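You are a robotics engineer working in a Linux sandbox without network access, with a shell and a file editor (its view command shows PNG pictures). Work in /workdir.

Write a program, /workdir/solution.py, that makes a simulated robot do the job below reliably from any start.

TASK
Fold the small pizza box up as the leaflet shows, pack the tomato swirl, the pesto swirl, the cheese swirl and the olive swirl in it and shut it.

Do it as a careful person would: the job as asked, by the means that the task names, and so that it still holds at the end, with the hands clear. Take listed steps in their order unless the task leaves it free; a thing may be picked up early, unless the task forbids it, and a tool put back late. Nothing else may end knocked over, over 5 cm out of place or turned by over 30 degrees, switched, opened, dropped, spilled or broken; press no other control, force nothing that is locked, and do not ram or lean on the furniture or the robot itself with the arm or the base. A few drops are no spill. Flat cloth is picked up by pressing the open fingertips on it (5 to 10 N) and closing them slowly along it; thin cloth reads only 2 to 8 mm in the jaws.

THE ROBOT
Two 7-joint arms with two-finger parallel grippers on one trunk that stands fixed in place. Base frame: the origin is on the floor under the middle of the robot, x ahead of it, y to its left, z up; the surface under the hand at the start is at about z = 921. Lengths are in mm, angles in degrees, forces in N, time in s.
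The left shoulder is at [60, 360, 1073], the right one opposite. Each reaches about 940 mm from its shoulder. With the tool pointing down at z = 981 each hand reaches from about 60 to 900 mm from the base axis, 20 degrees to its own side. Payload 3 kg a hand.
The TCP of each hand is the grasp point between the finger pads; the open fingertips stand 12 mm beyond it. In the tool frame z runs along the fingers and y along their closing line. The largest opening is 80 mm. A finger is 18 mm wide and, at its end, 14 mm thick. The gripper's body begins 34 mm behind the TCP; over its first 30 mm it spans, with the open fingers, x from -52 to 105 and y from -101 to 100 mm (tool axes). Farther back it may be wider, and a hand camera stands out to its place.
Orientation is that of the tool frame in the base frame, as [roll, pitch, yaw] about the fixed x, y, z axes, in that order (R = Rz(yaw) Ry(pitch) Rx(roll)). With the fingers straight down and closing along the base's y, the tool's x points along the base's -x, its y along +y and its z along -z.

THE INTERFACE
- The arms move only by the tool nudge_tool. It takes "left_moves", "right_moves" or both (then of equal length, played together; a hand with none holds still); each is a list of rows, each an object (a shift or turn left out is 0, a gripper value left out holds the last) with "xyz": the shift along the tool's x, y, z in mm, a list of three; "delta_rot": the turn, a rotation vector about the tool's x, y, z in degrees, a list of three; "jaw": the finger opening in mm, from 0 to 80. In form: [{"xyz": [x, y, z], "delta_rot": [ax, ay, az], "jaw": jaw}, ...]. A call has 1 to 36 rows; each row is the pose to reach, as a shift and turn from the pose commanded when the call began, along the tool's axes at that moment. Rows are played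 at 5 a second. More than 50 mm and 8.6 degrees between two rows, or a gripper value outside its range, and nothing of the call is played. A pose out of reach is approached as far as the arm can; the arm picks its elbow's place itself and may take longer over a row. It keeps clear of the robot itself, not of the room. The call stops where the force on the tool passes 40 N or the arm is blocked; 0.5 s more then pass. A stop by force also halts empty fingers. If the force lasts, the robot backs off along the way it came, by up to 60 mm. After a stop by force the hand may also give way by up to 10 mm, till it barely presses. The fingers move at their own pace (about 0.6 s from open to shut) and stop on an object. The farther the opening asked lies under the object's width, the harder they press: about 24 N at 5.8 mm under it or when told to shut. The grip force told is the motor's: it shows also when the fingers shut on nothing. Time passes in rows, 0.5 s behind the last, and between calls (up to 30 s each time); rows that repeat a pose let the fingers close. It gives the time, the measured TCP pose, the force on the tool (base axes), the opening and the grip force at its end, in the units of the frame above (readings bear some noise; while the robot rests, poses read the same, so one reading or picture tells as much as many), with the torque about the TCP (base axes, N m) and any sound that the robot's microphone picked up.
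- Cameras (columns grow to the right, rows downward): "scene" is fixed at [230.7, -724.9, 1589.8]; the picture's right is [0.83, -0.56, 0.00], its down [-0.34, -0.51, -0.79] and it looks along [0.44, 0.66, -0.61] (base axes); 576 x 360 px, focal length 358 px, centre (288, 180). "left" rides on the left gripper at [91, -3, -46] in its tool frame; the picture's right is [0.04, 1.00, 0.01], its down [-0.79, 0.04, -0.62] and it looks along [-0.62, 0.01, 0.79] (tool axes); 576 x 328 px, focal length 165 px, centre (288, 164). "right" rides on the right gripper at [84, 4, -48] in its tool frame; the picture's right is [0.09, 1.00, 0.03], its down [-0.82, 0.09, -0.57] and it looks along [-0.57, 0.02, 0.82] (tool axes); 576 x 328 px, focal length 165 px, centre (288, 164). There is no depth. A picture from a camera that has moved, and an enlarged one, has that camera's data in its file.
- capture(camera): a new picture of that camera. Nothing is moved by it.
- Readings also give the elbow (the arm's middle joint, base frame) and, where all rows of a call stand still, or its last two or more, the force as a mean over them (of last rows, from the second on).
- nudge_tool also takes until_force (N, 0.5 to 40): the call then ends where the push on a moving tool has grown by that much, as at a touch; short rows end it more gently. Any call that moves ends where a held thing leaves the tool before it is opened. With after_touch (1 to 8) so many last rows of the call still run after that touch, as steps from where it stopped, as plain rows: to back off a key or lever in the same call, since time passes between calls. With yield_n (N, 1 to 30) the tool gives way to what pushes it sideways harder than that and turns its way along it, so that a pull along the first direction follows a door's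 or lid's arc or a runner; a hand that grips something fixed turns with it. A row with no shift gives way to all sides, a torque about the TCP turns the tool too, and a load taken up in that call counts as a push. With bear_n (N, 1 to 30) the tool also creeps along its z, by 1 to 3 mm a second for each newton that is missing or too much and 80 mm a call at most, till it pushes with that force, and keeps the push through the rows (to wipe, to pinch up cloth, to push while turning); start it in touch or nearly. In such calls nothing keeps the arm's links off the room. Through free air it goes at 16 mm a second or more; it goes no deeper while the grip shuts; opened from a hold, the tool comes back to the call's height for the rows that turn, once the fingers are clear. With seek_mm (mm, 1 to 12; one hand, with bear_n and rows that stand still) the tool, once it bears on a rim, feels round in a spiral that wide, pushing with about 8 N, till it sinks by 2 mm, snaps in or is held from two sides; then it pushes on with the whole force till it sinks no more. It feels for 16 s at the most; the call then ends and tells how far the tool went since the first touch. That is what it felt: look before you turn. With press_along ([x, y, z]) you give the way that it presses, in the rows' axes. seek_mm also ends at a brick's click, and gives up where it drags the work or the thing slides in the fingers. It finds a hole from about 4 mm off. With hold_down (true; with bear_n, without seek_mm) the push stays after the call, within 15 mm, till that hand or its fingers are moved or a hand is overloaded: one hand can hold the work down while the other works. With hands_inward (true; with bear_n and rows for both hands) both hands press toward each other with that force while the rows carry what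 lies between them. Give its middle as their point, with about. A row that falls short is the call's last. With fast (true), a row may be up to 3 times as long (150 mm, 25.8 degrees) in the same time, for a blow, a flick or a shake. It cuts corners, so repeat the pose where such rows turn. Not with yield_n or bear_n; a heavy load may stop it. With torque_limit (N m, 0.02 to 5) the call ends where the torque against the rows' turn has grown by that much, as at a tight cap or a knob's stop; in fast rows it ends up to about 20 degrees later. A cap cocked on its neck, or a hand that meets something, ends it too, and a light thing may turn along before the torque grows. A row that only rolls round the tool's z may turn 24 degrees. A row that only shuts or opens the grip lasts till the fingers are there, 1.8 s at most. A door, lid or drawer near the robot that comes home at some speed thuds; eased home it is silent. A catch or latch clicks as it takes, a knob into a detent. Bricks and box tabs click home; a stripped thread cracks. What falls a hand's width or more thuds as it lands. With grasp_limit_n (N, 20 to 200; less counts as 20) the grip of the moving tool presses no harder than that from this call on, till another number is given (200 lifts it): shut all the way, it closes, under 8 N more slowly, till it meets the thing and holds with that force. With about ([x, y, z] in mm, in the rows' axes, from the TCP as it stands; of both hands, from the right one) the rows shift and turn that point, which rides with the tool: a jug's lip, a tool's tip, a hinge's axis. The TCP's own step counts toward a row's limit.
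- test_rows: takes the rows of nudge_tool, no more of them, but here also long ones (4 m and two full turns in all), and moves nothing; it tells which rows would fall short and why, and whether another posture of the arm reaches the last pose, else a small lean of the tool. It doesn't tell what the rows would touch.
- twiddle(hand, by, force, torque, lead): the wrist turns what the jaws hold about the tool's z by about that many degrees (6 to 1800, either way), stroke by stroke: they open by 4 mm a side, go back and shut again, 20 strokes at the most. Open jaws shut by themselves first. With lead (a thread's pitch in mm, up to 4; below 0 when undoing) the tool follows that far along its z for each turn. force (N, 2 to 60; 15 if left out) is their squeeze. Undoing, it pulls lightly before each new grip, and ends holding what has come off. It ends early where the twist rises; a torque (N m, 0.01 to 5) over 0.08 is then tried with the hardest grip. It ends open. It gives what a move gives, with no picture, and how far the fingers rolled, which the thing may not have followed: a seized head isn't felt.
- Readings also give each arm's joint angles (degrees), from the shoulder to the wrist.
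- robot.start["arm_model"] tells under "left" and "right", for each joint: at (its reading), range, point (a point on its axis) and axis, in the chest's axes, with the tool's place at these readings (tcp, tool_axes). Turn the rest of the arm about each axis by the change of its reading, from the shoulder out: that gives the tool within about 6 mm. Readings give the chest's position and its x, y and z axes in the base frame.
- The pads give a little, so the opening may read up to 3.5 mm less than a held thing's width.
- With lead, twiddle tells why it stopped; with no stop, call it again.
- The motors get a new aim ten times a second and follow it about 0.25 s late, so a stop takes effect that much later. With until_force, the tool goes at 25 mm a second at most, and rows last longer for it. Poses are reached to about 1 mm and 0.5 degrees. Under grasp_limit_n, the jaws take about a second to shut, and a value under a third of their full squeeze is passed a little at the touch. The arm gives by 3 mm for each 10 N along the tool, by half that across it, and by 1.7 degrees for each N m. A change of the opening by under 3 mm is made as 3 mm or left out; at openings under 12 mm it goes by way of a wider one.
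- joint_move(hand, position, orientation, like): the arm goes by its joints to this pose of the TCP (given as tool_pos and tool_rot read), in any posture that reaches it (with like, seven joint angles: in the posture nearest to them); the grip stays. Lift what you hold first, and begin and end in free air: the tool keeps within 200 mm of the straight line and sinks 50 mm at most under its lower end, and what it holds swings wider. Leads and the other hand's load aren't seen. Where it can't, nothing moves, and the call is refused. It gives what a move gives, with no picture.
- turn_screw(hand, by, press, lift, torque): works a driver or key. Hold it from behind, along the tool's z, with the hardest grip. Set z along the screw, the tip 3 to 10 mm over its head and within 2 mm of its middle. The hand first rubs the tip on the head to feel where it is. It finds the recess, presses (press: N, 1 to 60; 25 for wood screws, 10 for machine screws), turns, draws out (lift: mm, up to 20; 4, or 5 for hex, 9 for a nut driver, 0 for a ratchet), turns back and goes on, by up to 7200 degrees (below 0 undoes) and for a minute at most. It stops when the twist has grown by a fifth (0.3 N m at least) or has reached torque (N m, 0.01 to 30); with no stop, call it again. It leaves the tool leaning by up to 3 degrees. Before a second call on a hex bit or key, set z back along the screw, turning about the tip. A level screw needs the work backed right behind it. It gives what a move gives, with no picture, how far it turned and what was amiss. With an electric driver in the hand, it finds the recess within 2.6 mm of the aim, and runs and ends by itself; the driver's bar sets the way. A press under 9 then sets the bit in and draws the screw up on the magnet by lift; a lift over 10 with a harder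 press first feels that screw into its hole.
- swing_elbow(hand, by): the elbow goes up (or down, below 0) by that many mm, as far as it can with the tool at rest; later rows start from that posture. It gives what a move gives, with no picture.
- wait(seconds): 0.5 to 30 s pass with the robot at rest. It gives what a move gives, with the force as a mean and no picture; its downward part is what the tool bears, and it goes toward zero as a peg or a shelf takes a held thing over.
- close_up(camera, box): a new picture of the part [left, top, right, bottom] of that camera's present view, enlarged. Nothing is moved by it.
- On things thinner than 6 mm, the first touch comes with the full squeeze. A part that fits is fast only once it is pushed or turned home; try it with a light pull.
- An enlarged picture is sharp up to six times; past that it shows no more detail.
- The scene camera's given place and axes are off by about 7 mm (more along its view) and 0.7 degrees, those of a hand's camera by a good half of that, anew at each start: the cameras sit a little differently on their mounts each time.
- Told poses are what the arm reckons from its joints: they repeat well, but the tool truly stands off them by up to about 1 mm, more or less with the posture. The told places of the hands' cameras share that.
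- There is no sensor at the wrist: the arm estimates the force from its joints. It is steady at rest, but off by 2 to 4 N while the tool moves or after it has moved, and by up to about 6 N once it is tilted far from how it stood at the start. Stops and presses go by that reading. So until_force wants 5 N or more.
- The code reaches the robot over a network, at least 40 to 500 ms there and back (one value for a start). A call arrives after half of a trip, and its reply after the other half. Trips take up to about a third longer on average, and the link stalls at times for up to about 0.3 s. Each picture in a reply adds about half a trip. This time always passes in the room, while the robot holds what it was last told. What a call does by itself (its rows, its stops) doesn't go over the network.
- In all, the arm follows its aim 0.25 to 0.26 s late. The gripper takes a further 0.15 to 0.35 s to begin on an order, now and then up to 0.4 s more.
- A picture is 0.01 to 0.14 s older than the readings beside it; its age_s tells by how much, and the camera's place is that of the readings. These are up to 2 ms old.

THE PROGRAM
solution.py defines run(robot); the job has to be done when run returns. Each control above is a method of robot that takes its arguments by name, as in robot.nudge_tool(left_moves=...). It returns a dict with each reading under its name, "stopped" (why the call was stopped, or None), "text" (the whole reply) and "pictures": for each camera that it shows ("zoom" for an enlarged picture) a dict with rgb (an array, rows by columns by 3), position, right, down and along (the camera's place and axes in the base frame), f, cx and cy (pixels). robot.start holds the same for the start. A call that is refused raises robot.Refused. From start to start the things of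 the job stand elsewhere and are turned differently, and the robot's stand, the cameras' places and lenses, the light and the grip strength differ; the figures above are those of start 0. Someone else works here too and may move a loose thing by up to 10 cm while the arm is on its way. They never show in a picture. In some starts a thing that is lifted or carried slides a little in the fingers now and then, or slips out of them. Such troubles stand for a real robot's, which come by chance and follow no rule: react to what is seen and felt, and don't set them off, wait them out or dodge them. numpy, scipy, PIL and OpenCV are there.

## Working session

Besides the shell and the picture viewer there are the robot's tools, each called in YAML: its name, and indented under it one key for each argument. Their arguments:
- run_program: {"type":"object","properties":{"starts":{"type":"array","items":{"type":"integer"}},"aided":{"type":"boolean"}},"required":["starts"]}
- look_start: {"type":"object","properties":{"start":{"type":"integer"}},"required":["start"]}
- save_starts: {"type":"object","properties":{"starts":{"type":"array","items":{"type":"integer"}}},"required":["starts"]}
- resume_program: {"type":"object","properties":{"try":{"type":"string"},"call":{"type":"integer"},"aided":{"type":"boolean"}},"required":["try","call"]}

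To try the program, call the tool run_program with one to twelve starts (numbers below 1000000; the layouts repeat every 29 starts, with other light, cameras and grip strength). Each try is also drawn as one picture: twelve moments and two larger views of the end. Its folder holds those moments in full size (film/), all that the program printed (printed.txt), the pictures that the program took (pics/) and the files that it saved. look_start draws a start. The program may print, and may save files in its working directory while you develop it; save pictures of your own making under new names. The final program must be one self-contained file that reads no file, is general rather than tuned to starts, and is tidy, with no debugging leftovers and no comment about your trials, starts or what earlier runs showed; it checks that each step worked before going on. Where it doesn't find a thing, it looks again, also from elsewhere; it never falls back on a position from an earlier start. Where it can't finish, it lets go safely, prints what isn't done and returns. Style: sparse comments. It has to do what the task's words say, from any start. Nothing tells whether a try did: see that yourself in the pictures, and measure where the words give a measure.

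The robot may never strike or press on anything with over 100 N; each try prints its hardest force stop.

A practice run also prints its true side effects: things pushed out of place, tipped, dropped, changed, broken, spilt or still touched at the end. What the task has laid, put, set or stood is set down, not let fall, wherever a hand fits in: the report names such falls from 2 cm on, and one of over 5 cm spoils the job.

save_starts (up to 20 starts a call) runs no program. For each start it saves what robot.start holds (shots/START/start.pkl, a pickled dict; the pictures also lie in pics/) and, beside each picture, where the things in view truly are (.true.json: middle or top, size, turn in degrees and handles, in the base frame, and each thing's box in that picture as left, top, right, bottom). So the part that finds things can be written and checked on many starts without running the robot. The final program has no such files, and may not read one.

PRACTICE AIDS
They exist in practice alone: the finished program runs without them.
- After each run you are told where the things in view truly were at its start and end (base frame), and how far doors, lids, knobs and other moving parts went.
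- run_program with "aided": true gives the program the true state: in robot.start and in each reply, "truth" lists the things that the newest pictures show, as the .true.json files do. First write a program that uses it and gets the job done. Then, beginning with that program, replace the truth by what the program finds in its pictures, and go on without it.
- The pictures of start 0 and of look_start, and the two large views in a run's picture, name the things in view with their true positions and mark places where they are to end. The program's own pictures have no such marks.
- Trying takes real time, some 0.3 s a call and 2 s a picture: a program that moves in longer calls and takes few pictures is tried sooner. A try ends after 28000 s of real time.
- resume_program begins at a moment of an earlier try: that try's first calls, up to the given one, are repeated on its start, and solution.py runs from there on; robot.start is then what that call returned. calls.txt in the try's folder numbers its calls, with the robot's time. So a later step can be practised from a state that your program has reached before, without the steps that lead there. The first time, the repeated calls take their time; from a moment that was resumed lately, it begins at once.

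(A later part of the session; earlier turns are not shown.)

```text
truly, at the start (base frame, mm): small pizza box middle [583.0, -303.0, 934.0], turned -88.0 degrees; tomato swirl middle [668.0, 202.0, 957.0], turned 39.0 degrees; small pizza box inside top [584.0, -303.0, 935.0], turned -88.0 degrees; pesto swirl middle [668.0, 82.0, 957.0], turned 107.0 degrees; cheese swirl middle [773.0, 112.0, 957.0], turned 158.0 degrees; olive swirl middle [772.0, 196.0, 957.0], turned 144.0 degrees; small serving board middle [719.0, 141.0, 938.0], turned -92.0 degrees; small pizza box left front ear middle [461.0, -195.0, 934.0], turned to -0.0 degrees (shut 90.0, open 0.0); small pizza box front wall middle [465.0, -307.0, 934.0], turned to -0.0 degrees (shut 90.0, open 0.0); small pizza box wall top middle [437.0, -308.0, 934.0], turned to -0.0 degrees (shut 90.0, open 0.0); small pizza box inner wall middle [408.0, -309.0, 934.0], turned to -0.0 degrees (shut 90.0, open 0.0); small pizza box left side middle [578.0, -191.0, 934.0], turned to 0.0 degrees (shut 90.0, open 0.0); small pizza box right front ear middle [469.0, -419.0, 934.0], turned to -0.0 degrees (shut 90.0, open 0.0); box leaflet middle [955.0, 167.0, 1065.0], turned -89.0 degrees; small pizza box right side middle [587.0, -415.0, 934.0], turned to 0.0 degrees (shut 90.0, open 0.0); small pizza box left back ear middle [695.0, -187.0, 934.0], turned to 0.0 degrees (shut 90.0, open 0.0)
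truly, at the end (base frame, mm): small pizza box lid middle [588.0, -112.0, 985.0], turned to 91.8 degrees (shut 90.0, open 0.0); small pizza box right lid wing middle [644.0, -53.0, 966.0], turned to 93.0 degrees (shut 90.0, open 0.0); small pizza box left lid wing middle [538.0, -175.0, 966.0], turned to 93.7 degrees (shut 90.0, open 0.0); small pizza box right side middle [650.0, -50.0, 959.0], turned to 89.2 degrees (shut 90.0, open 0.0); small pizza box left side middle [537.0, -182.0, 959.0], turned to 89.2 degrees (shut 90.0, open 0.0); small pizza box wall top middle [661.0, -174.0, 985.0], turned to 90.1 degrees (shut 90.0, open 0.0); small pizza box back wall middle [523.0, -56.0, 959.0], turned to 87.6 degrees (shut 90.0, open 0.0); small pizza box inner wall middle [658.0, -171.0, 959.0], turned to 89.1 degrees (shut 90.0, open 0.0); small pizza box front wall middle [663.0, -176.0, 959.0], turned to 89.4 degrees (shut 90.0, open 0.0); small serving board middle [719.0, 141.0, 938.0], turned -92.0 degrees; box leaflet middle [955.0, 167.0, 1065.0], turned -89.0 degrees
truly, parts that move: small pizza box left front ear turns from 90 (shut) to 0 (open) degrees: -0 at the start, -7.3 to 143.2 on the way, 89.6 at the end; small pizza box front wall turns from 90 (shut) to 0 (open) degrees: -0 at the start, -0 to 90.5 on the way, 89.4 at the end; small pizza box wall top turns from 90 (shut) to 0 (open) degrees: -0 at the start, -0.1 to 90.2 on the way, 90.1 at the end; small pizza box inner wall turns from 90 (shut) to 0 (open) degrees: -0 at the start, -0 to 111.4 on the way, 89.1 at the end; small pizza box left side turns from 90 (shut) to 0 (open) degrees: 0 at the start, 0 to 138.1 on the way, 89.2 at the end; small pizza box right front ear turns from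 90 (shut) to 0 (open) degrees: -0 at the start, -6.3 to 147.5 on the way, 89.6 at the end; small pizza box right side turns from 90 (shut) to 0 (open) degrees: 0 at the start, 0 to 137.6 on the way, 89.2 at the end; small pizza box left back ear turns from 90 (shut) to 0 (open) degrees: 0 at the start, -7.3 to 166.5 on the way, 90.3 at the end
lay_out 0 0; fold_sides 151 304; fold_ears 218 453; fold_front 267 601; fold_lid 306 698; pack 413 942; shut 505 1084; The box is folded, packed and shut.

start 3062: the program ran to its end; ended at 989 s after 453 calls; force stops 0; side effects: none; picture: runs/102_start3062/film.png
truly, at the start (base frame, mm): small pizza box middle [699.0, -216.0, 917.0], turned 54.0 degrees; tomato swirl middle [595.0, 264.0, 939.0], turned 61.0 degrees; small pizza box inside top [697.0, -215.0, 918.0], turned 54.0 degrees; pesto swirl middle [672.0, 254.0, 939.0], turned -7.0 degrees; cheese swirl middle [585.0, 130.0, 939.0], turned -17.0 degrees; olive swirl middle [671.0, 156.0, 939.0], turned -18.0 degrees; small serving board middle [635.0, 197.0, 921.0], turned 87.0 degrees; small pizza box left lid wing middle [450.0, -163.0, 917.0], turned to 0.0 degrees (shut 90.0, open 0.0); small pizza box lid middle [512.0, -82.0, 917.0], turned to 0.0 degrees (shut 90.0, open 0.0); small pizza box lid flap middle [425.0, -19.0, 917.0], turned to 0.0 degrees (shut 90.0, open 0.0); small pizza box left back ear middle [538.0, -239.0, 917.0], turned to 0.0 degrees (shut 90.0, open 0.0); small pizza box back wall middle [603.0, -147.0, 917.0], turned to -0.0 degrees (shut 90.0, open 0.0); small pizza box right lid wing middle [569.0, 3.0, 917.0], turned to 0.0 degrees (shut 90.0, open 0.0); small pizza box right back ear middle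 [669.0, -57.0, 917.0], turned to 0.0 degrees (shut 90.0, open 0.0); small pizza box left side middle [633.0, -307.0, 917.0], turned to 0.0 degrees (shut 90.0, open 0.0); small pizza box right side middle [764.0, -125.0, 917.0], turned to 0.0 degrees (shut 90.0, open 0.0)
truly, at the end (base frame, mm): small pizza box lid middle [558.0, -177.0, 969.0], turned to 91.3 degrees (shut 90.0, open 0.0); small pizza box left lid wing middle [504.0, -236.0, 949.0], turned to 95.3 degrees (shut 90.0, open 0.0); small pizza box right lid wing middle [616.0, -123.0, 949.0], turned to 98.2 degrees (shut 90.0, open 0.0); small pizza box left side middle [501.0, -243.0, 942.0], turned to 89.2 degrees (shut 90.0, open 0.0); small pizza box right side middle [624.0, -120.0, 942.0], turned to 89.2 degrees (shut 90.0, open 0.0); small pizza box wall top middle [625.0, -244.0, 968.0], turned to 90.0 degrees (shut 90.0, open 0.0); small pizza box back wall middle [497.0, -116.0, 942.0], turned to 87.9 degrees (shut 90.0, open 0.0); small pizza box inner wall middle [623.0, -241.0, 943.0], turned to 89.2 degrees (shut 90.0, open 0.0); small pizza box front wall middle [628.0, -246.0, 942.0], turned to 89.4 degrees (shut 90.0, open 0.0); small serving board middle [635.0, 197.0, 921.0], turned 87.0 degrees; pop-up socket tower middle [664.0, -546.0, 979.0], slid to 160.0 (shut 0.0, open -6.0)
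truly, parts that move: small pizza box left lid wing turns from 90 (shut) to 0 (open) degrees: 0 at the start, 0 to 162.7 on the way, 95.3 at the end; small pizza box lid turns from 90 (shut) to 0 (open) degrees: 0 at the start, -1.5 to 91.3 on the way, 91.3 at the end; small pizza box lid flap turns from 90 (shut) to 0 (open) degrees: 0 at the start, -0.1 to 120.5 on the way, 88.3 at the end; small pizza box left back ear turns from 90 (shut) to 0 (open) degrees: 0 at the start, -8.1 to 172 on the way, 93.1 at the end; small pizza box back wall turns from 90 (shut) to 0 (open) degrees: -0 at the start, -0.1 to 90.7 on the way, 87.9 at the end; small pizza box right lid wing turns from 90 (shut) to 0 (open) degrees: 0 at the start, 0 to 167.2 on the way, 98.2 at the end; small pizza box right back ear turns from 90 (shut) to 0 (open) degrees: 0 at the start, -6.3 to 170.8 on the way, 93.2 at the end; small pizza box left side turns from 90 (shut) to 0 (open) degrees: 0 at the start, 0 to 138.5 on the way, 89.2 at the end
lay_out 0 0; fold_sides 66 140; fold_ears 118 256; fold_front 166 397; fold_lid 200 481; pack 312 733; shut 404 878; The box is folded, packed and shut.

start 3067: the program ran to its end; ended at 1147 s after 533 calls; force stops 0; side effects: none; picture: runs/102_start3067/film.png
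truly, at the start (base frame, mm): small pizza box middle [649.0, -150.0, 917.0], turned 137.0 degrees; tomato swirl middle [658.0, 110.0, 938.0], turned -72.0 degrees; small pizza box inside top [648.0, -151.0, 918.0], turned 137.0 degrees; pesto swirl middle [669.0, 178.0, 938.0], turned -42.0 degrees; cheese swirl middle [577.0, 215.0, 938.0], turned -45.0 degrees; olive swirl middle [566.0, 137.0, 938.0], turned 67.0 degrees; small serving board middle [623.0, 147.0, 921.0], turned -102.0 degrees; small pizza box right back ear middle [487.0, -160.0, 917.0], turned to 0.0 degrees (shut 90.0, open 0.0); small pizza box right side middle [566.0, -74.0, 917.0], turned to 0.0 degrees (shut 90.0, open 0.0); small pizza box back wall middle [569.0, -236.0, 917.0], turned to -0.0 degrees (shut 90.0, open 0.0); small pizza box right lid wing middle [416.0, -251.0, 917.0], turned to 0.0 degrees (shut 90.0, open 0.0); small pizza box right front ear middle [646.0, 12.0, 917.0], turned to -0.0 degrees (shut 90.0, open 0.0); small pizza box lid middle [493.0, -318.0, 917.0], turned to 0.0 degrees (shut 90.0, open 0.0); small pizza box front wall middle [728.0, -64.0, 917.0], turned to -0.0 degrees (shut 90.0, open 0.0); small pizza box left back ear middle [651.0, -312.0, 917.0], turned to 0.0 degrees (shut 90.0, open 0.0); small pizza box left side middle [731.0, -226.0, 917.0], turned to 0.0 degrees (shut 90.0, open 0.0)
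truly, at the end (base frame, mm): small pizza box lid middle [537.0, -198.0, 969.0], turned to 91.5 degrees (shut 90.0, open 0.0); small pizza box left lid wing middle [480.0, -254.0, 949.0], turned to 95.6 degrees (shut 90.0, open 0.0); small pizza box right lid wing middle [599.0, -146.0, 949.0], turned to 94.9 degrees (shut 90.0, open 0.0); small pizza box left side middle [478.0, -261.0, 942.0], turned to 89.2 degrees (shut 90.0, open 0.0); small pizza box right side middle [606.0, -144.0, 942.0], turned to 89.2 degrees (shut 90.0, open 0.0); small pizza box wall top middle [601.0, -268.0, 968.0], turned to 90.2 degrees (shut 90.0, open 0.0); small pizza box back wall middle [480.0, -134.0, 942.0], turned to 87.8 degrees (shut 90.0, open 0.0); small pizza box lid flap middle [596.0, -262.0, 949.0], turned to 88.1 degrees (shut 90.0, open 0.0); small pizza box inner wall middle [599.0, -266.0, 943.0], turned to 89.0 degrees (shut 90.0, open 0.0); small pizza box front wall middle [604.0, -271.0, 942.0], turned to 89.4 degrees (shut 90.0, open 0.0); small serving board middle [623.0, 147.0, 921.0], turned -102.0 degrees
truly, parts that move: small pizza box right back ear turns from 90 (shut) to 0 (open) degrees: 0 at the start, -5.1 to 166.6 on the way, 92.1 at the end; small pizza box right side turns from 90 (shut) to 0 (open) degrees: 0 at the start, 0 to 137 on the way, 89.2 at the end; small pizza box back wall turns from 90 (shut) to 0 (open) degrees: -0 at the start, -0 to 90.6 on the way, 87.8 at the end; small pizza box right lid wing turns from 90 (shut) to 0 (open) degrees: 0 at the start, 0 to 162 on the way, 94.9 at the end; small pizza box right front ear turns from 90 (shut) to 0 (open) degrees: -0 at the start, -5.1 to 151.1 on the way, 89.6 at the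 end; small pizza box lid turns from 90 (shut) to 0 (open) degrees: 0 at the start, -3.3 to 91.5 on the way, 91.5 at the end; small pizza box front wall turns from 90 (shut) to 0 (open) degrees: -0 at the start, -0 to 90.5 on the way, 89.4 at the end; small pizza box left back ear turns from 90 (shut) to 0 (open) degrees: 0 at the start, -8.4 to 163.8 on the way, 92.1 at the end
lay_out 0 0; fold_sides 74 159; fold_ears 141 309; fold_front 198 468; fold_lid 237 565; pack 345 813; A move failed: the swirl has left the fingers
shut 485 1037; The box is folded, packed and shut.
```

```bash
cd /workdir && ls && wc -l src/*.py && cat dbg.sh mk.sh lg.sh && ls runs | tail -30
```

```text
__pycache__
dbg.sh
lg.sh
mk.sh
pics
runs
shots
solution.py
src
start0
tmp
    23 src/aid.py
   104 src/aid2.py
    55 src/clash.py
   191 src/core.py
    31 src/dev.py
    14 src/e1.py
    31 src/e10.py
    23 src/e11.py
    24 src/e12.py
    18 src/e13.py
    22 src/e14.py
    16 src/e15.py
     6 src/e16.py
    21 src/e17.py
    15 src/e18.py
     7 src/e19.py
    34 src/e2.py
     9 src/e20.py
     7 src/e21.py
    10 src/e22.py
    41 src/e23.py
    14 src/e24.py
    45 src/e3.py
    22 src/e4.py
    11 src/e5.py
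    27 src/e6.py
    25 src/e7.py
    13 src/e8.py
    36 src/e9.py
   271 src/fold.py
   271 src/fold_v1.py
   377 src/hands.py
   453 src/job.py
   113 src/room.py
   271 src/vision.py
  2651 total
#!/bin/bash
# dbg.sh [stop_step|-] [run_dir call step]
cd /workdir
cat src/core.py src/vision.py src/room.py src/hands.py src/job.py src/aid2.py > solution.py
if [ -n "$1" ] && [ "$1" != "-" ]; then echo "STOP = '$1'" >> solution.py; fi
if [ -n "$2" ]; then python3 - "$2" "$3" "$4" >> solution.py <<'PY'
import sys,pickle,base64,glob
S,_=pickle.load(open(glob.glob(f'runs/{sys.argv[1]}*/states.pkl')[0],'rb'))
n=int(sys.argv[2]); d=[s for s in S if s[0]<=n][-1]
print('RESUME = %r'%base64.b64encode(pickle.dumps((n,sys.argv[3],d[2]))))
print('state from',d[0],d[1],file=sys.stderr)
PY
fi
[ -n "$EXTRA" ] && cat $EXTRA >> solution.py
python3 -m py_compile solution.py
#!/bin/bash
cd /workdir; cat "$@" > solution.py; python3 -m py_compile solution.py
#!/bin/bash
# lg.sh [run-prefix] : compact log
cd /workdir; d=$(ls -d runs/${1}* | tail -1); echo $d
sed -E 's/ +/ /g; s/\[ /[/g; s/ \]/]/g; s/\. / /g; s/\.\]/]/g; s/ \(the readings are from after the stop\)//; s/; the commanded pose is now the measured one//; s/true-est/d/' $d/log.txt | grep -v "as far as the arm can: row 1$" | cut -c1-${2:-260}
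098_start3020
098_start3022
098_start3025
098_start3027
099_start3019
099_start3021
099_start3022
099_start3023
099_start3025
099_start3028
099_start3030
099_start3034
099_start3035
099_start3036
099_start3040
099_start3042
100_start3036
101_start3036
102_start3045
102_start3046
102_start3047
102_start3049
102_start3053
102_start3055
102_start3056
102_start3058
102_start3060
102_start3061
102_start3062
102_start3067
```

```bash
cd /workdir && cat src/core.py src/vision.py
```

```text
import re

import numpy as np
import cv2
from scipy.ndimage import gaussian_filter1d
from scipy.sparse import coo_matrix
from scipy.sparse.csgraph import dijkstra
from scipy.spatial import cKDTree
from scipy.spatial.transform import Rotation as Rot

SIDES = ('left', 'right')
SIGN = {'left': 1, 'right': -1}
OTHER = {'left': 'right', 'right': 'left'}
SHOULDER = {s: np.array([60., 360 * k, 1073]) for s, k in SIGN.items()}
X, Y, Z = np.eye(3)


class Failed(Exception):
    pass


def vec(*a):
    return np.array(a, float)


def unit(v):
    return np.asarray(v, float) / np.linalg.norm(v)


def norm(v):
    return float(np.linalg.norm(v))


def wrap(deg):
    return (deg + 180) % 360 - 180


def cos(deg):
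    return np.cos(np.radians(deg))


def sin(deg):
    return np.sin(np.radians(deg))


def heading(v):
    return float(np.degrees(np.arctan2(v[1], v[0])))


def turn(axis, deg):
    return Rot.from_rotvec(unit(axis) * np.radians(deg)).as_matrix()


def rotvec(R):
    return np.degrees(Rot.from_matrix(R).as_rotvec())


def down(yaw, toward=X, lean=0):
    """Fingers down, the camera toward the robot at yaw 0; the wrist leans toward a direction."""
    return turn(np.cross(Z, toward), lean) @ turn(Z, yaw) @ np.diag([-1., 1., -1.])


class Frame:
    """A place on the table. The box's frame has x toward its front wall."""

    def __init__(self, origin, yaw):
        self.o, self.yaw, self.R = np.array(origin, float), float(yaw), turn(Z, yaw)

    def world(self, p):
        return self.o + np.asarray(p, float) @ self.R.T

    def local(self, p):
        return (np.asarray(p, float) - self.o) @ self.R

    def pose(self, p, R, jaw=None, spot=(0, 0, 12)):
        """The tool pose that puts a spot of the hand at p."""
        Q = self.R @ R
        return self.world(p) - Q @ vec(*spot), Q, jaw


class Rig:
    def __init__(self, robot):
        self.robot = robot
        self.last = robot.start
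        self.carrying = False
        self.cmd = {s: self.pose(s) for s in SIDES}

    def pose(self, s):
        return (vec(*self.last[s + '_tool_pos']),
                Rot.from_euler('xyz', self.last[s + '_tool_rot'], degrees=True).as_matrix())

    def spot(self, s, spot=(0, 0, 12)):
        p, R = self.pose(s)
        return p + R @ vec(*spot)

    def force(self, s):
        return vec(*self.last[s + '_force'])

    def dense(self, s, way, mm, deg):
        p, R = self.cmd[s]
        out = []
        for q, Q, *jaw in way:
            rv = rotvec(R.T @ Q)
            n = int(np.ceil(max(1, norm(q - p) / mm - 1e-6, norm(rv) / deg - 1e-6)))
            for i in range(1, n + 1):
                out.append((p + (q - p) * i / n, R @ Rot.from_rotvec(rv * i / n, degrees=True).as_matrix(),
                            jaw[0] if jaw else None))
            p, R = q, Q
        return out

    def go(self, ways, mm=45, deg=8, tries=1, **options):
        """Plays waypoints (position, rotation, jaw) for one or both hands. False if a force ended all tries."""
        ways = {s: self.dense(s, w, mm, deg) for s, w in ways.items()}
        n = max(len(w) for w in ways.values())
        for w in ways.values():
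            w += [w[-1]] * (n - len(w))
        i = 0
        while i < n:
            m = min(36, n - i)
            for s, w in ways.items():
                m = next((k for k in range(m) if norm(rotvec(self.cmd[s][1].T @ w[i + k][1])) > 160), m)
            moves = {}
            for s, w in ways.items():
                p, R = self.cmd[s]
                moves[s + '_moves'] = [
                    dict(xyz=(R.T @ (q - p)).tolist(), delta_rot=rotvec(R.T @ Q).tolist(),
                         **({} if jaw is None else {'jaw': float(np.clip(jaw, 0, 80))})) for q, Q, jaw in w[i:i + m]]
            self.last = self.robot.nudge_tool(**moves, **options)
            if self.last['stopped']:
                self.cmd = {s: self.pose(s) for s in SIDES}
                row = re.search(r'row (\d+)', self.last['stopped'])
                i += min(int(row[1]) if row else m, m) - 1
                if self.carrying or 'left the tool' not in self.last['stopped']:
                    tries, mm, deg = tries - 1, min(mm, 6), min(deg, 4)
                return tries > 0 and self.go({s: w[i:] for s, w in ways.items()}, mm, deg, tries, **options)
            i += m
            for s, w in ways.items():
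                self.cmd[s] = w[i - 1][:2]
                if 'bear_n' in options:
                    self.cmd[s] = self.pose(s)
                elif norm(self.pose(s)[0] - self.cmd[s][0]) > 16:
                    self.cmd[s] = self.pose(s)
                    raise Failed('the %s hand fell short of its pose' % s)
        return True

    def settle(self, *sides):
        """In free air the commanded pose is the measured one."""
        for s in sides:
            p, R = self.pose(s)
            if norm(p - self.cmd[s][0]) > 1.6:
                self.cmd[s] = (p, R)

    def wound(self, s, p, R):
        """Yaw (in the wrist's range) and lean of a pose."""
        axis = np.cross(Z, -R[:, 2])
        lean = np.zeros(3) if norm(axis) < 1e-9 else unit(axis) * np.degrees(np.arccos(np.clip(-R[2, 2], -1, 1)))
        yaw = heading((Rot.from_rotvec(-lean, degrees=True).as_matrix() @ R)[:, 1]) - 90
        middle = heading(p - SHOULDER[s]) - 45 * SIGN[s]
        return middle + wrap(yaw - middle), lean

    def sweep(self, s, a, b, n):
        (ya, la), (yb, lb) = self.wound(s, *a[:2]), self.wound(s, *b[:2])
        return [(a[0] + (b[0] - a[0]) * t,
                 Rot.from_rotvec(la + (lb - la) * t, degrees=True).as_matrix() @ down(ya + (yb - ya) * t),
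                 b[2] if len(b) > 2 else None) for t in np.arange(1, n + 1) / n]

    def steps(self, s, a, b):
        (ya, la), (yb, lb) = self.wound(s, *a[:2]), self.wound(s, *b[:2])
        return int(np.ceil(max(1, norm(b[0] - a[0]) / 45, np.hypot(yb - ya, norm(lb - la)) / 7.5)))

    def fly(self, *legs):
        """Free-air legs, each {side: pose}; the hands keep in step and the elbows end up high."""
        sides = [s for s in SIDES if any(s in leg for leg in legs)]
        at = {s: self.cmd[s] for s in sides}
        ways = {s: [] for s in sides}
        for leg in legs:
            to = {s: leg.get(s, at[s]) for s in sides}
            n = max(self.steps(s, at[s], to[s]) for s in sides)
            for s in sides:
                ways[s] += self.sweep(s, at[s], to[s], n)
            at = to
        if not self.go(ways, mm=50, deg=8.5):
            raise Failed('a hand was stopped on its way')
        for s in sides:
            self.raise_elbow(s)
        self.settle(*sides)

    def raise_elbow(self, s, slack=90):
        across = unit(np.cross(Z, self.cmd[s][0] - SHOULDER[s]))
        if abs((self.last[s + '_elbow'] - SHOULDER[s]) @ across) > slack:
            self.last = self.robot.swing_elbow(hand=s, by=250)


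# The blank, flat, in the box's frame: parent panel, a point of the crease, the way out from it, corners.
def strip(u0, v0, u1, v1=None):
    return [(u0, v0), (u0, -v0), (u1, -(v1 or v0)), (u1, v1 or v0)]


CARD = 3.2
PANELS = {
    'base': (None, (0, 0), X, strip(-91.5, 86.5, 91.5)),
    'front': ('base', (91.5, 0), X, strip(91.5, 87.5, 142.5)),
    'top': ('front', (142.5, 0), X, strip(142.5, 87.5, 149.6, 83.5)),
    'inner': ('top', (149.6, 0), X, strip(149.6, 83.5, 199.5, 81)),
    'back': ('base', (-91.5, 0), -X, strip(-91.5, 87, -142.7)),
    'lid': ('back', (-142.7, 0), -X, strip(-142.7, 82.2, -315.8)),
    'flap': ('lid', (-315.8, 0), -X, strip(-315.8, 77, -357.5, 66))}
for _s, _k in SIGN.items():
    for _name, _parent, _at, _out, _corners in (
            ('side', 'base', (0, 86.5), Y * _k, [(88.3, 86.5), (88.3, 137.5), (-88.3, 137.5), (-88.3, 86.5)]),
            ('front ear', _s + ' side', (88.3, 0), X,
             [(88.3, 89.5), (148, 89.5), (148, 126), (128, 135.5), (88.3, 135.5)]),
            ('back ear', _s + ' side', (-88.3, 0), -X,
             [(-88.3, 89.5), (-146.3, 89.5), (-146.3, 126), (-126, 135.5), (-88.3, 135.5)]),
            ('wing', 'lid', (0, 82.2), Y * _k,
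             [(-149, 82.2), (-151, 93), (-172, 113), (-196, 124.5), (-291.5, 124.5), (-308.5, 82.2)])):
        PANELS[_s + ' ' + _name] = (_parent, vec(*_at) * (1, _k), _out, np.array(_corners) * (1, _k))
CREASES = list(PANELS)[1:]
SLABS = {name: np.array([(u, v, z) for z in (0, CARD) for u, v in p[3]]) for name, p in PANELS.items()}


def folded(angles):
    """The corners of each panel with the creases at these angles."""
    place = {'base': (np.eye(3), np.zeros(3))}
    for name, a in zip(CREASES, angles):
        parent, at, out, _ = PANELS[name]
        (R, t), Q, p = place[parent], turn((out[1], -out[0], 0), a), vec(*at, CARD / 2)
        place[name] = (R @ Q, t + R @ (p - Q @ p))
    return [SLABS[name] @ R.T + t for name, (R, t) in place.items()]


def bun(x, y, foot, width, height):
    round_ = np.arange(0, 360, 20)
    return np.vstack([np.c_[x + r * width * cos(round_), y + r * width * sin(round_), 0 * round_ + foot + z * height]
                      for z, r in ((0, .43), (.2, .485), (.45, .5), (.75, .475), (1, .39))])


def lookup(image, px, outside=0):
    flat = np.clip(px.reshape(-1, 2), -9, 9999).astype(np.float32) - .5
    n = len(flat)
    flat = np.pad(flat, ((0, 2048 - n % 2048), (0, 0))).reshape(-1, 2048, 2)
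    return cv2.remap(image, flat, None, cv2.INTER_LINEAR, borderValue=outside).ravel()[:n].reshape(px.shape[:-1])


def grid(*axes):
    return np.stack(np.meshgrid(*axes, indexing='ij'), -1).reshape(-1, len(axes)).astype(float)


class View:
    """A picture, with maps of what the fingers leave open and of what is yellower than the table."""

    def __init__(self, picture, table_z, side=None, hand=None, mount=np.zeros(6)):
        self.side, self.mount = side, mount
        self.eye = vec(*picture['position'])
        self.axes = np.array([picture[k] for k in ('right', 'down', 'along')], float)
        self.f, self.centre = picture['f'], vec(picture['cx'], picture['cy'])
        self.rgb = cv2.GaussianBlur(np.asarray(picture['rgb'], np.float32), (0, 0), .8)
        warm, blue = self.rgb[..., :2].mean(2), self.rgb[..., 2]
        self.open = np.ones(blue.shape, np.float32)
        if hand:
            p, R, jaw = hand
            for k in (1, -1):
                finger = np.vstack([grid((-13, 13), (-4, 19), (-6, 16)), grid((-18, 18), (-4, 32), (-36,))])
                self.hide(p + (finger + Y * jaw / 2) * (1, k, 1) @ R.T)
            self.open[-30:] = 0
        px = self.project(grid(np.arange(360, 900, 12), np.arange(-550, 450, 12), (table_z,)))
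        px = px[lookup(self.open, px) > .99]
        tint = np.log((warm + 10) / (blue + 10))
        tints, greys = (lookup(tint, px), lookup(warm, px)) if len(px) > 50 else (tint.ravel(), warm.ravel())
        table = tints < np.percentile(tints, 25) + .15
        self.tint = tint - np.float32(np.median(tints[table]))
        self.light = warm / np.float32(np.median(greys[table]))
        self.yellow = np.clip((self.tint - .09) / .12, 0, 1)
        sure = (self.tint > .2) & (self.open > 0)
        self.blue = blue - warm * np.float32(np.median(blue[sure] / warm[sure]) if sure.any() else .6)

    @property
    def vote(self):
        return (2 * self.yellow - 1) * self.open

    def hide(self, body):
        cv2.fillConvexPoly(self.open, cv2.convexHull(self.project(body).astype(np.int32)), 0)

    def project(self, P, mount=None):
        m = self.mount if mount is None else mount
        q = (P - self.eye) @ (Rot.from_rotvec(m[3:], degrees=True).as_matrix() @ self.axes).T + m[:3]
        return np.where(q[..., 2:] > 8, self.centre + self.f * q[..., :2] / np.maximum(q[..., 2:], 8), -1e5)

    def outline(self, bodies):
        """Points (two corner numbers and a share) and normals on the joint outline of convex bodies."""
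        found, hulls, first = [np.zeros((0, 7))], [], 0
        for px in bodies:
            if px.min() > -1e4:
                a = cv2.convexHull(px.astype(np.float32), returnPoints=False)[:, 0]
                b = np.roll(a, -1)
                d = px[b] - px[a]
                length = np.linalg.norm(d, axis=1) + 1e-9
                normal = np.c_[d[:, 1], -d[:, 0]] / length[:, None]
                hulls.append((normal, (normal * px[a]).sum(1)))
                for i, j, n, count in zip(a, b, normal, np.minimum(np.round(length / 3), 60).astype(int)):
                    t = (np.arange(count)[:, None] + .5) / max(count, 1)
                    found.append(np.c_[np.tile((first + i, first + j, *n), (count, 1)), t, px[i] + t * (px[j] - px[i])])
            first += len(px)
        found = np.vstack(found)
        normal, px = found[:, 2:4], found[:, 5:]

        def covered(by):
            return sum((((px + by * normal) @ n.T < c).all(1) for n, c in hulls), np.zeros(len(px))) > 0

        keep = ~covered(.5) & ~covered(2) & ~covered(4) & covered(-2.5)
        keep &= (lookup(self.open, px + 4 * normal) > .99) & (lookup(self.open, px - 4 * normal) > .99)
        return found[keep, 0].astype(int), found[keep, 1].astype(int), found[keep, 4:5], normal[keep]

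    def edges(self, px, normal, reach):
        """How far along each normal the yellow ends; nan where it doesn't."""
        t = np.arange(-reach - 2.5, reach + 2.6, .25)
        line = px[:, None] + t[:, None] * normal[:, None]
        across = normal[:, None, ::-1] * (1, -1)
        blue = sum(lookup(self.blue, line + k * across) for k in (-1, 0, 1))
        tint = sum(lookup(self.tint, line + k * across) for k in (-1, 0, 1)) / 3
        inside, outside = tint[:, :-20], tint[:, 20:]
        step = (blue[:, 14:-6] - blue[:, 6:-14]) * (inside > .13) * (outside < np.minimum(.2, inside - .08))
        return peaks(t[10:-10], step)

    def agreement(self, bodies):
        mask = np.zeros(self.vote.shape, np.uint8)
        for px in map(self.project, bodies):
            if px.min() > -1e4:
                cv2.fillConvexPoly(mask, cv2.convexHull((px * 8 - 4).astype(np.int32)), 1, shift=3)
        return float((self.vote * mask).sum())


class PastryView(View):
    """Pastry is told from card, too, by the strength of its orange."""

    def __init__(self, *args):
        super().__init__(*args)
        table = np.median(self.rgb[(np.abs(self.tint) < .05) & (np.abs(self.light - 1) < .3)], axis=0)
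        orange = np.maximum((self.rgb / table) @ np.float32((1, -.5, -.5)), -.03)
        self.orange = cv2.morphologyEx(orange, cv2.MORPH_CLOSE, np.ones((5, 5))) + np.float32(.1)

    def edges(self, px, normal, reach):
        t = np.arange(-reach - 2.5, reach + 2.6, .25)
        orange = lookup(self.orange, px[:, None] + t[:, None] * normal[:, None])
        inside, outside = orange[:, :-20], orange[:, 20:]
        return peaks(t[10:-10], (orange[:, 6:-14] - orange[:, 14:-6]) * (inside > 1.1 * outside + .04))


def peaks(t, steps):
    best = steps.argmax(1)
    return np.where((steps.max(1) > 0) & (best > 0) & (best < len(t) - 1), t[best], np.nan)


def fit_outline(views, shape, guess, spread, reaches=(9, 6, 4, 2.5, 2.5), mounts=lambda q, view: None):
    """Fits shape(q) to the yellow outline. Gives q, its errors and, per view, the share of outline that matches."""
    guess, spread = vec(*guess, 0), vec(*spread, .4)
    q, free = guess.copy(), np.flatnonzero(spread)
    for reach in reaches:
        bodies = shape(q[:-1])
        cuts = np.cumsum([len(b) for b in bodies])[:-1]
        nudged = [q] + [q + .01 * spread * (np.arange(len(q)) == i) for i in free[:-1]]
        corners = [np.vstack(shape(p[:-1])) for p in nudged]
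        rows, gaps, match = [], [], []
        for view in views:
            px = np.array([view.project(c, mounts(p, view)) for c, p in zip(corners, nudged)])
            i, j, t, normal = view.outline(np.split(px[0], cuts))
            px = px[:, i] + t * (px[:, j] - px[:, i])
            gap = view.edges(px[0], normal, reach) - q[-1]
            ok = np.isfinite(gap)
            rows.append(np.c_[((px[1:] - px[0]) * normal).sum(2).T * 100, np.full(len(i), spread[-1])][ok])
            gaps.append(gap[ok])
            match.append((np.abs(gap[ok]) < 1.5).sum() / max(len(gap), 20))
        J, gap, prior = np.vstack(rows), np.concatenate(gaps), (guess - q)[free] / spread[free]
        step = np.zeros(len(free))
        for width in np.geomspace(reach, max(.6, reach / 6), 6):
            W = J.T / (1 + ((gap - J @ step) / width) ** 2)
            H = W @ J + np.eye(len(free))
            step = np.linalg.solve(H, W @ gap + prior)
        q[free] += step * spread[free]
    error = np.zeros(len(q))
    error[free] = np.sqrt(np.diag(np.linalg.inv(H))) * spread[free]
    return q[:-1], error[:-1], np.array(match)


def best_place(views, bodies, z, xs, ys, yaws):
    """The place at which most of the box falls on yellow."""
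    spots = np.vstack([(b[:len(b) // 2] - b.mean(0)) * k + b.mean(0) for b in bodies for k in (.8, .4)])
    shifts = grid(xs, ys, (z,))
    score = np.array([sum(lookup(v.vote, v.project(shifts[:, None] + spots @ turn(Z, yaw).T)).mean(1) for v in views)
                      for yaw in yaws])
    i, j = np.unravel_index(score.argmax(), score.shape)
    return Frame(shifts[j], yaws[i])


def mean_seen(views, image, P, least=1):
    """The mean of a map over the views that show each point; 0 where too few do."""
    seen = [(lookup(v.open, v.project(P)) > .99, lookup(image(v).astype(np.float32), v.project(P))) for v in views]
    count = sum(ok for ok, _ in seen)
    return sum(ok * value for ok, value in seen) / np.maximum(count, 1) * (count >= least)


def find_table_edge(views, z):
    """The near edge, as a frame whose x points onto the table."""
    lines, ys = grid(np.arange(120, 440, 4), np.arange(-12, 12.1, .75)), np.arange(-600, 500, 12)
    P = np.stack(np.broadcast_arrays(lines[:, :1] - ys * np.tan(np.radians(lines[:, 1:])), ys, z), -1)
    score = 0
    for v in views:
        on, off = v.project(P + 7 * X), v.project(P - 7 * X)
        inside = lookup(v.light, on)
        plain = (lookup(v.vote, on) < -.5) & (lookup(v.vote, off) < 0) & (inside > .65)
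        score += (np.clip(inside - lookup(v.light, off), 0, .25) * plain).sum(1)
    x, yaw = lines[score.argmax()]
    return Frame((x, 0, z), yaw)


def find_posts(views, edge):
    """Spots where something dark stands on the table."""
    P = edge.world(grid(np.arange(60, 620, 10), np.arange(-760, 100, 10), (0,)))
    dark = [mean_seen(views, lambda v: v.light < .68, P + Z * h, 2) for h in (25, 45, 65)]
    return P[np.mean(dark, axis=0) > .7, :2]


def over_table(edge, z):
    xs, ys = np.arange(0, 580, 3), np.arange(-500, 660, 3)
    return edge.world(grid(xs, ys, (z,))).reshape(len(xs), len(ys), 3)


def summits(P, score, least):
    found = []
    while len(found) < 4 and score.max() > least:
        found.append(P[np.unravel_index(score.argmax(), score.shape)])
        score[np.linalg.norm(P - found[-1], axis=2) < 42] = 0
    return np.reshape(found, (-1, 3))


def roundness(views, P):
    """How evenly the orange fades on all sides of each point."""
    score = seen = 0
    for view in views:
        px = view.project(P)
        shown = lookup(view.open, px) > .99
        orange = np.log(lookup(view.orange, px, 1))
        for a in range(0, 360, 20):
            ring = [np.roll(orange, (-round(r * cos(a)), -round(r * sin(a))), (0, 1)) for r in (6, 7.5, 9.5, 11.5)]
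            score += np.clip(np.maximum(ring[0] - ring[2], ring[1] - ring[3]) / .3, -1, 1) * shown / 18
        seen += shown
    return cv2.blur(score / np.maximum(seen, 2), (3, 3))


def find_swirls(views, edge):
    P = over_table(edge, 21)
    return summits(P, roundness(views, P), .72)


def spot_swirls(views, edge):
    """From afar: round orange blobs with no orange about them."""
    P = over_table(edge, 23)
    orange = mean_seen(views, lambda v: np.clip((v.tint - .39) / .12, 0, 1), P).astype(np.float32)
    r = np.hypot(*np.mgrid[-16:17, -16:17]) * 3
    disc, ring = r < 21, (r > 35) & (r < 48)
    blobs = cv2.filter2D(orange, -1, disc / disc.sum() - ring / ring.sum())
    return summits(P, blobs + roundness([v for v in views if v.side == 'left'], P), .95)
```

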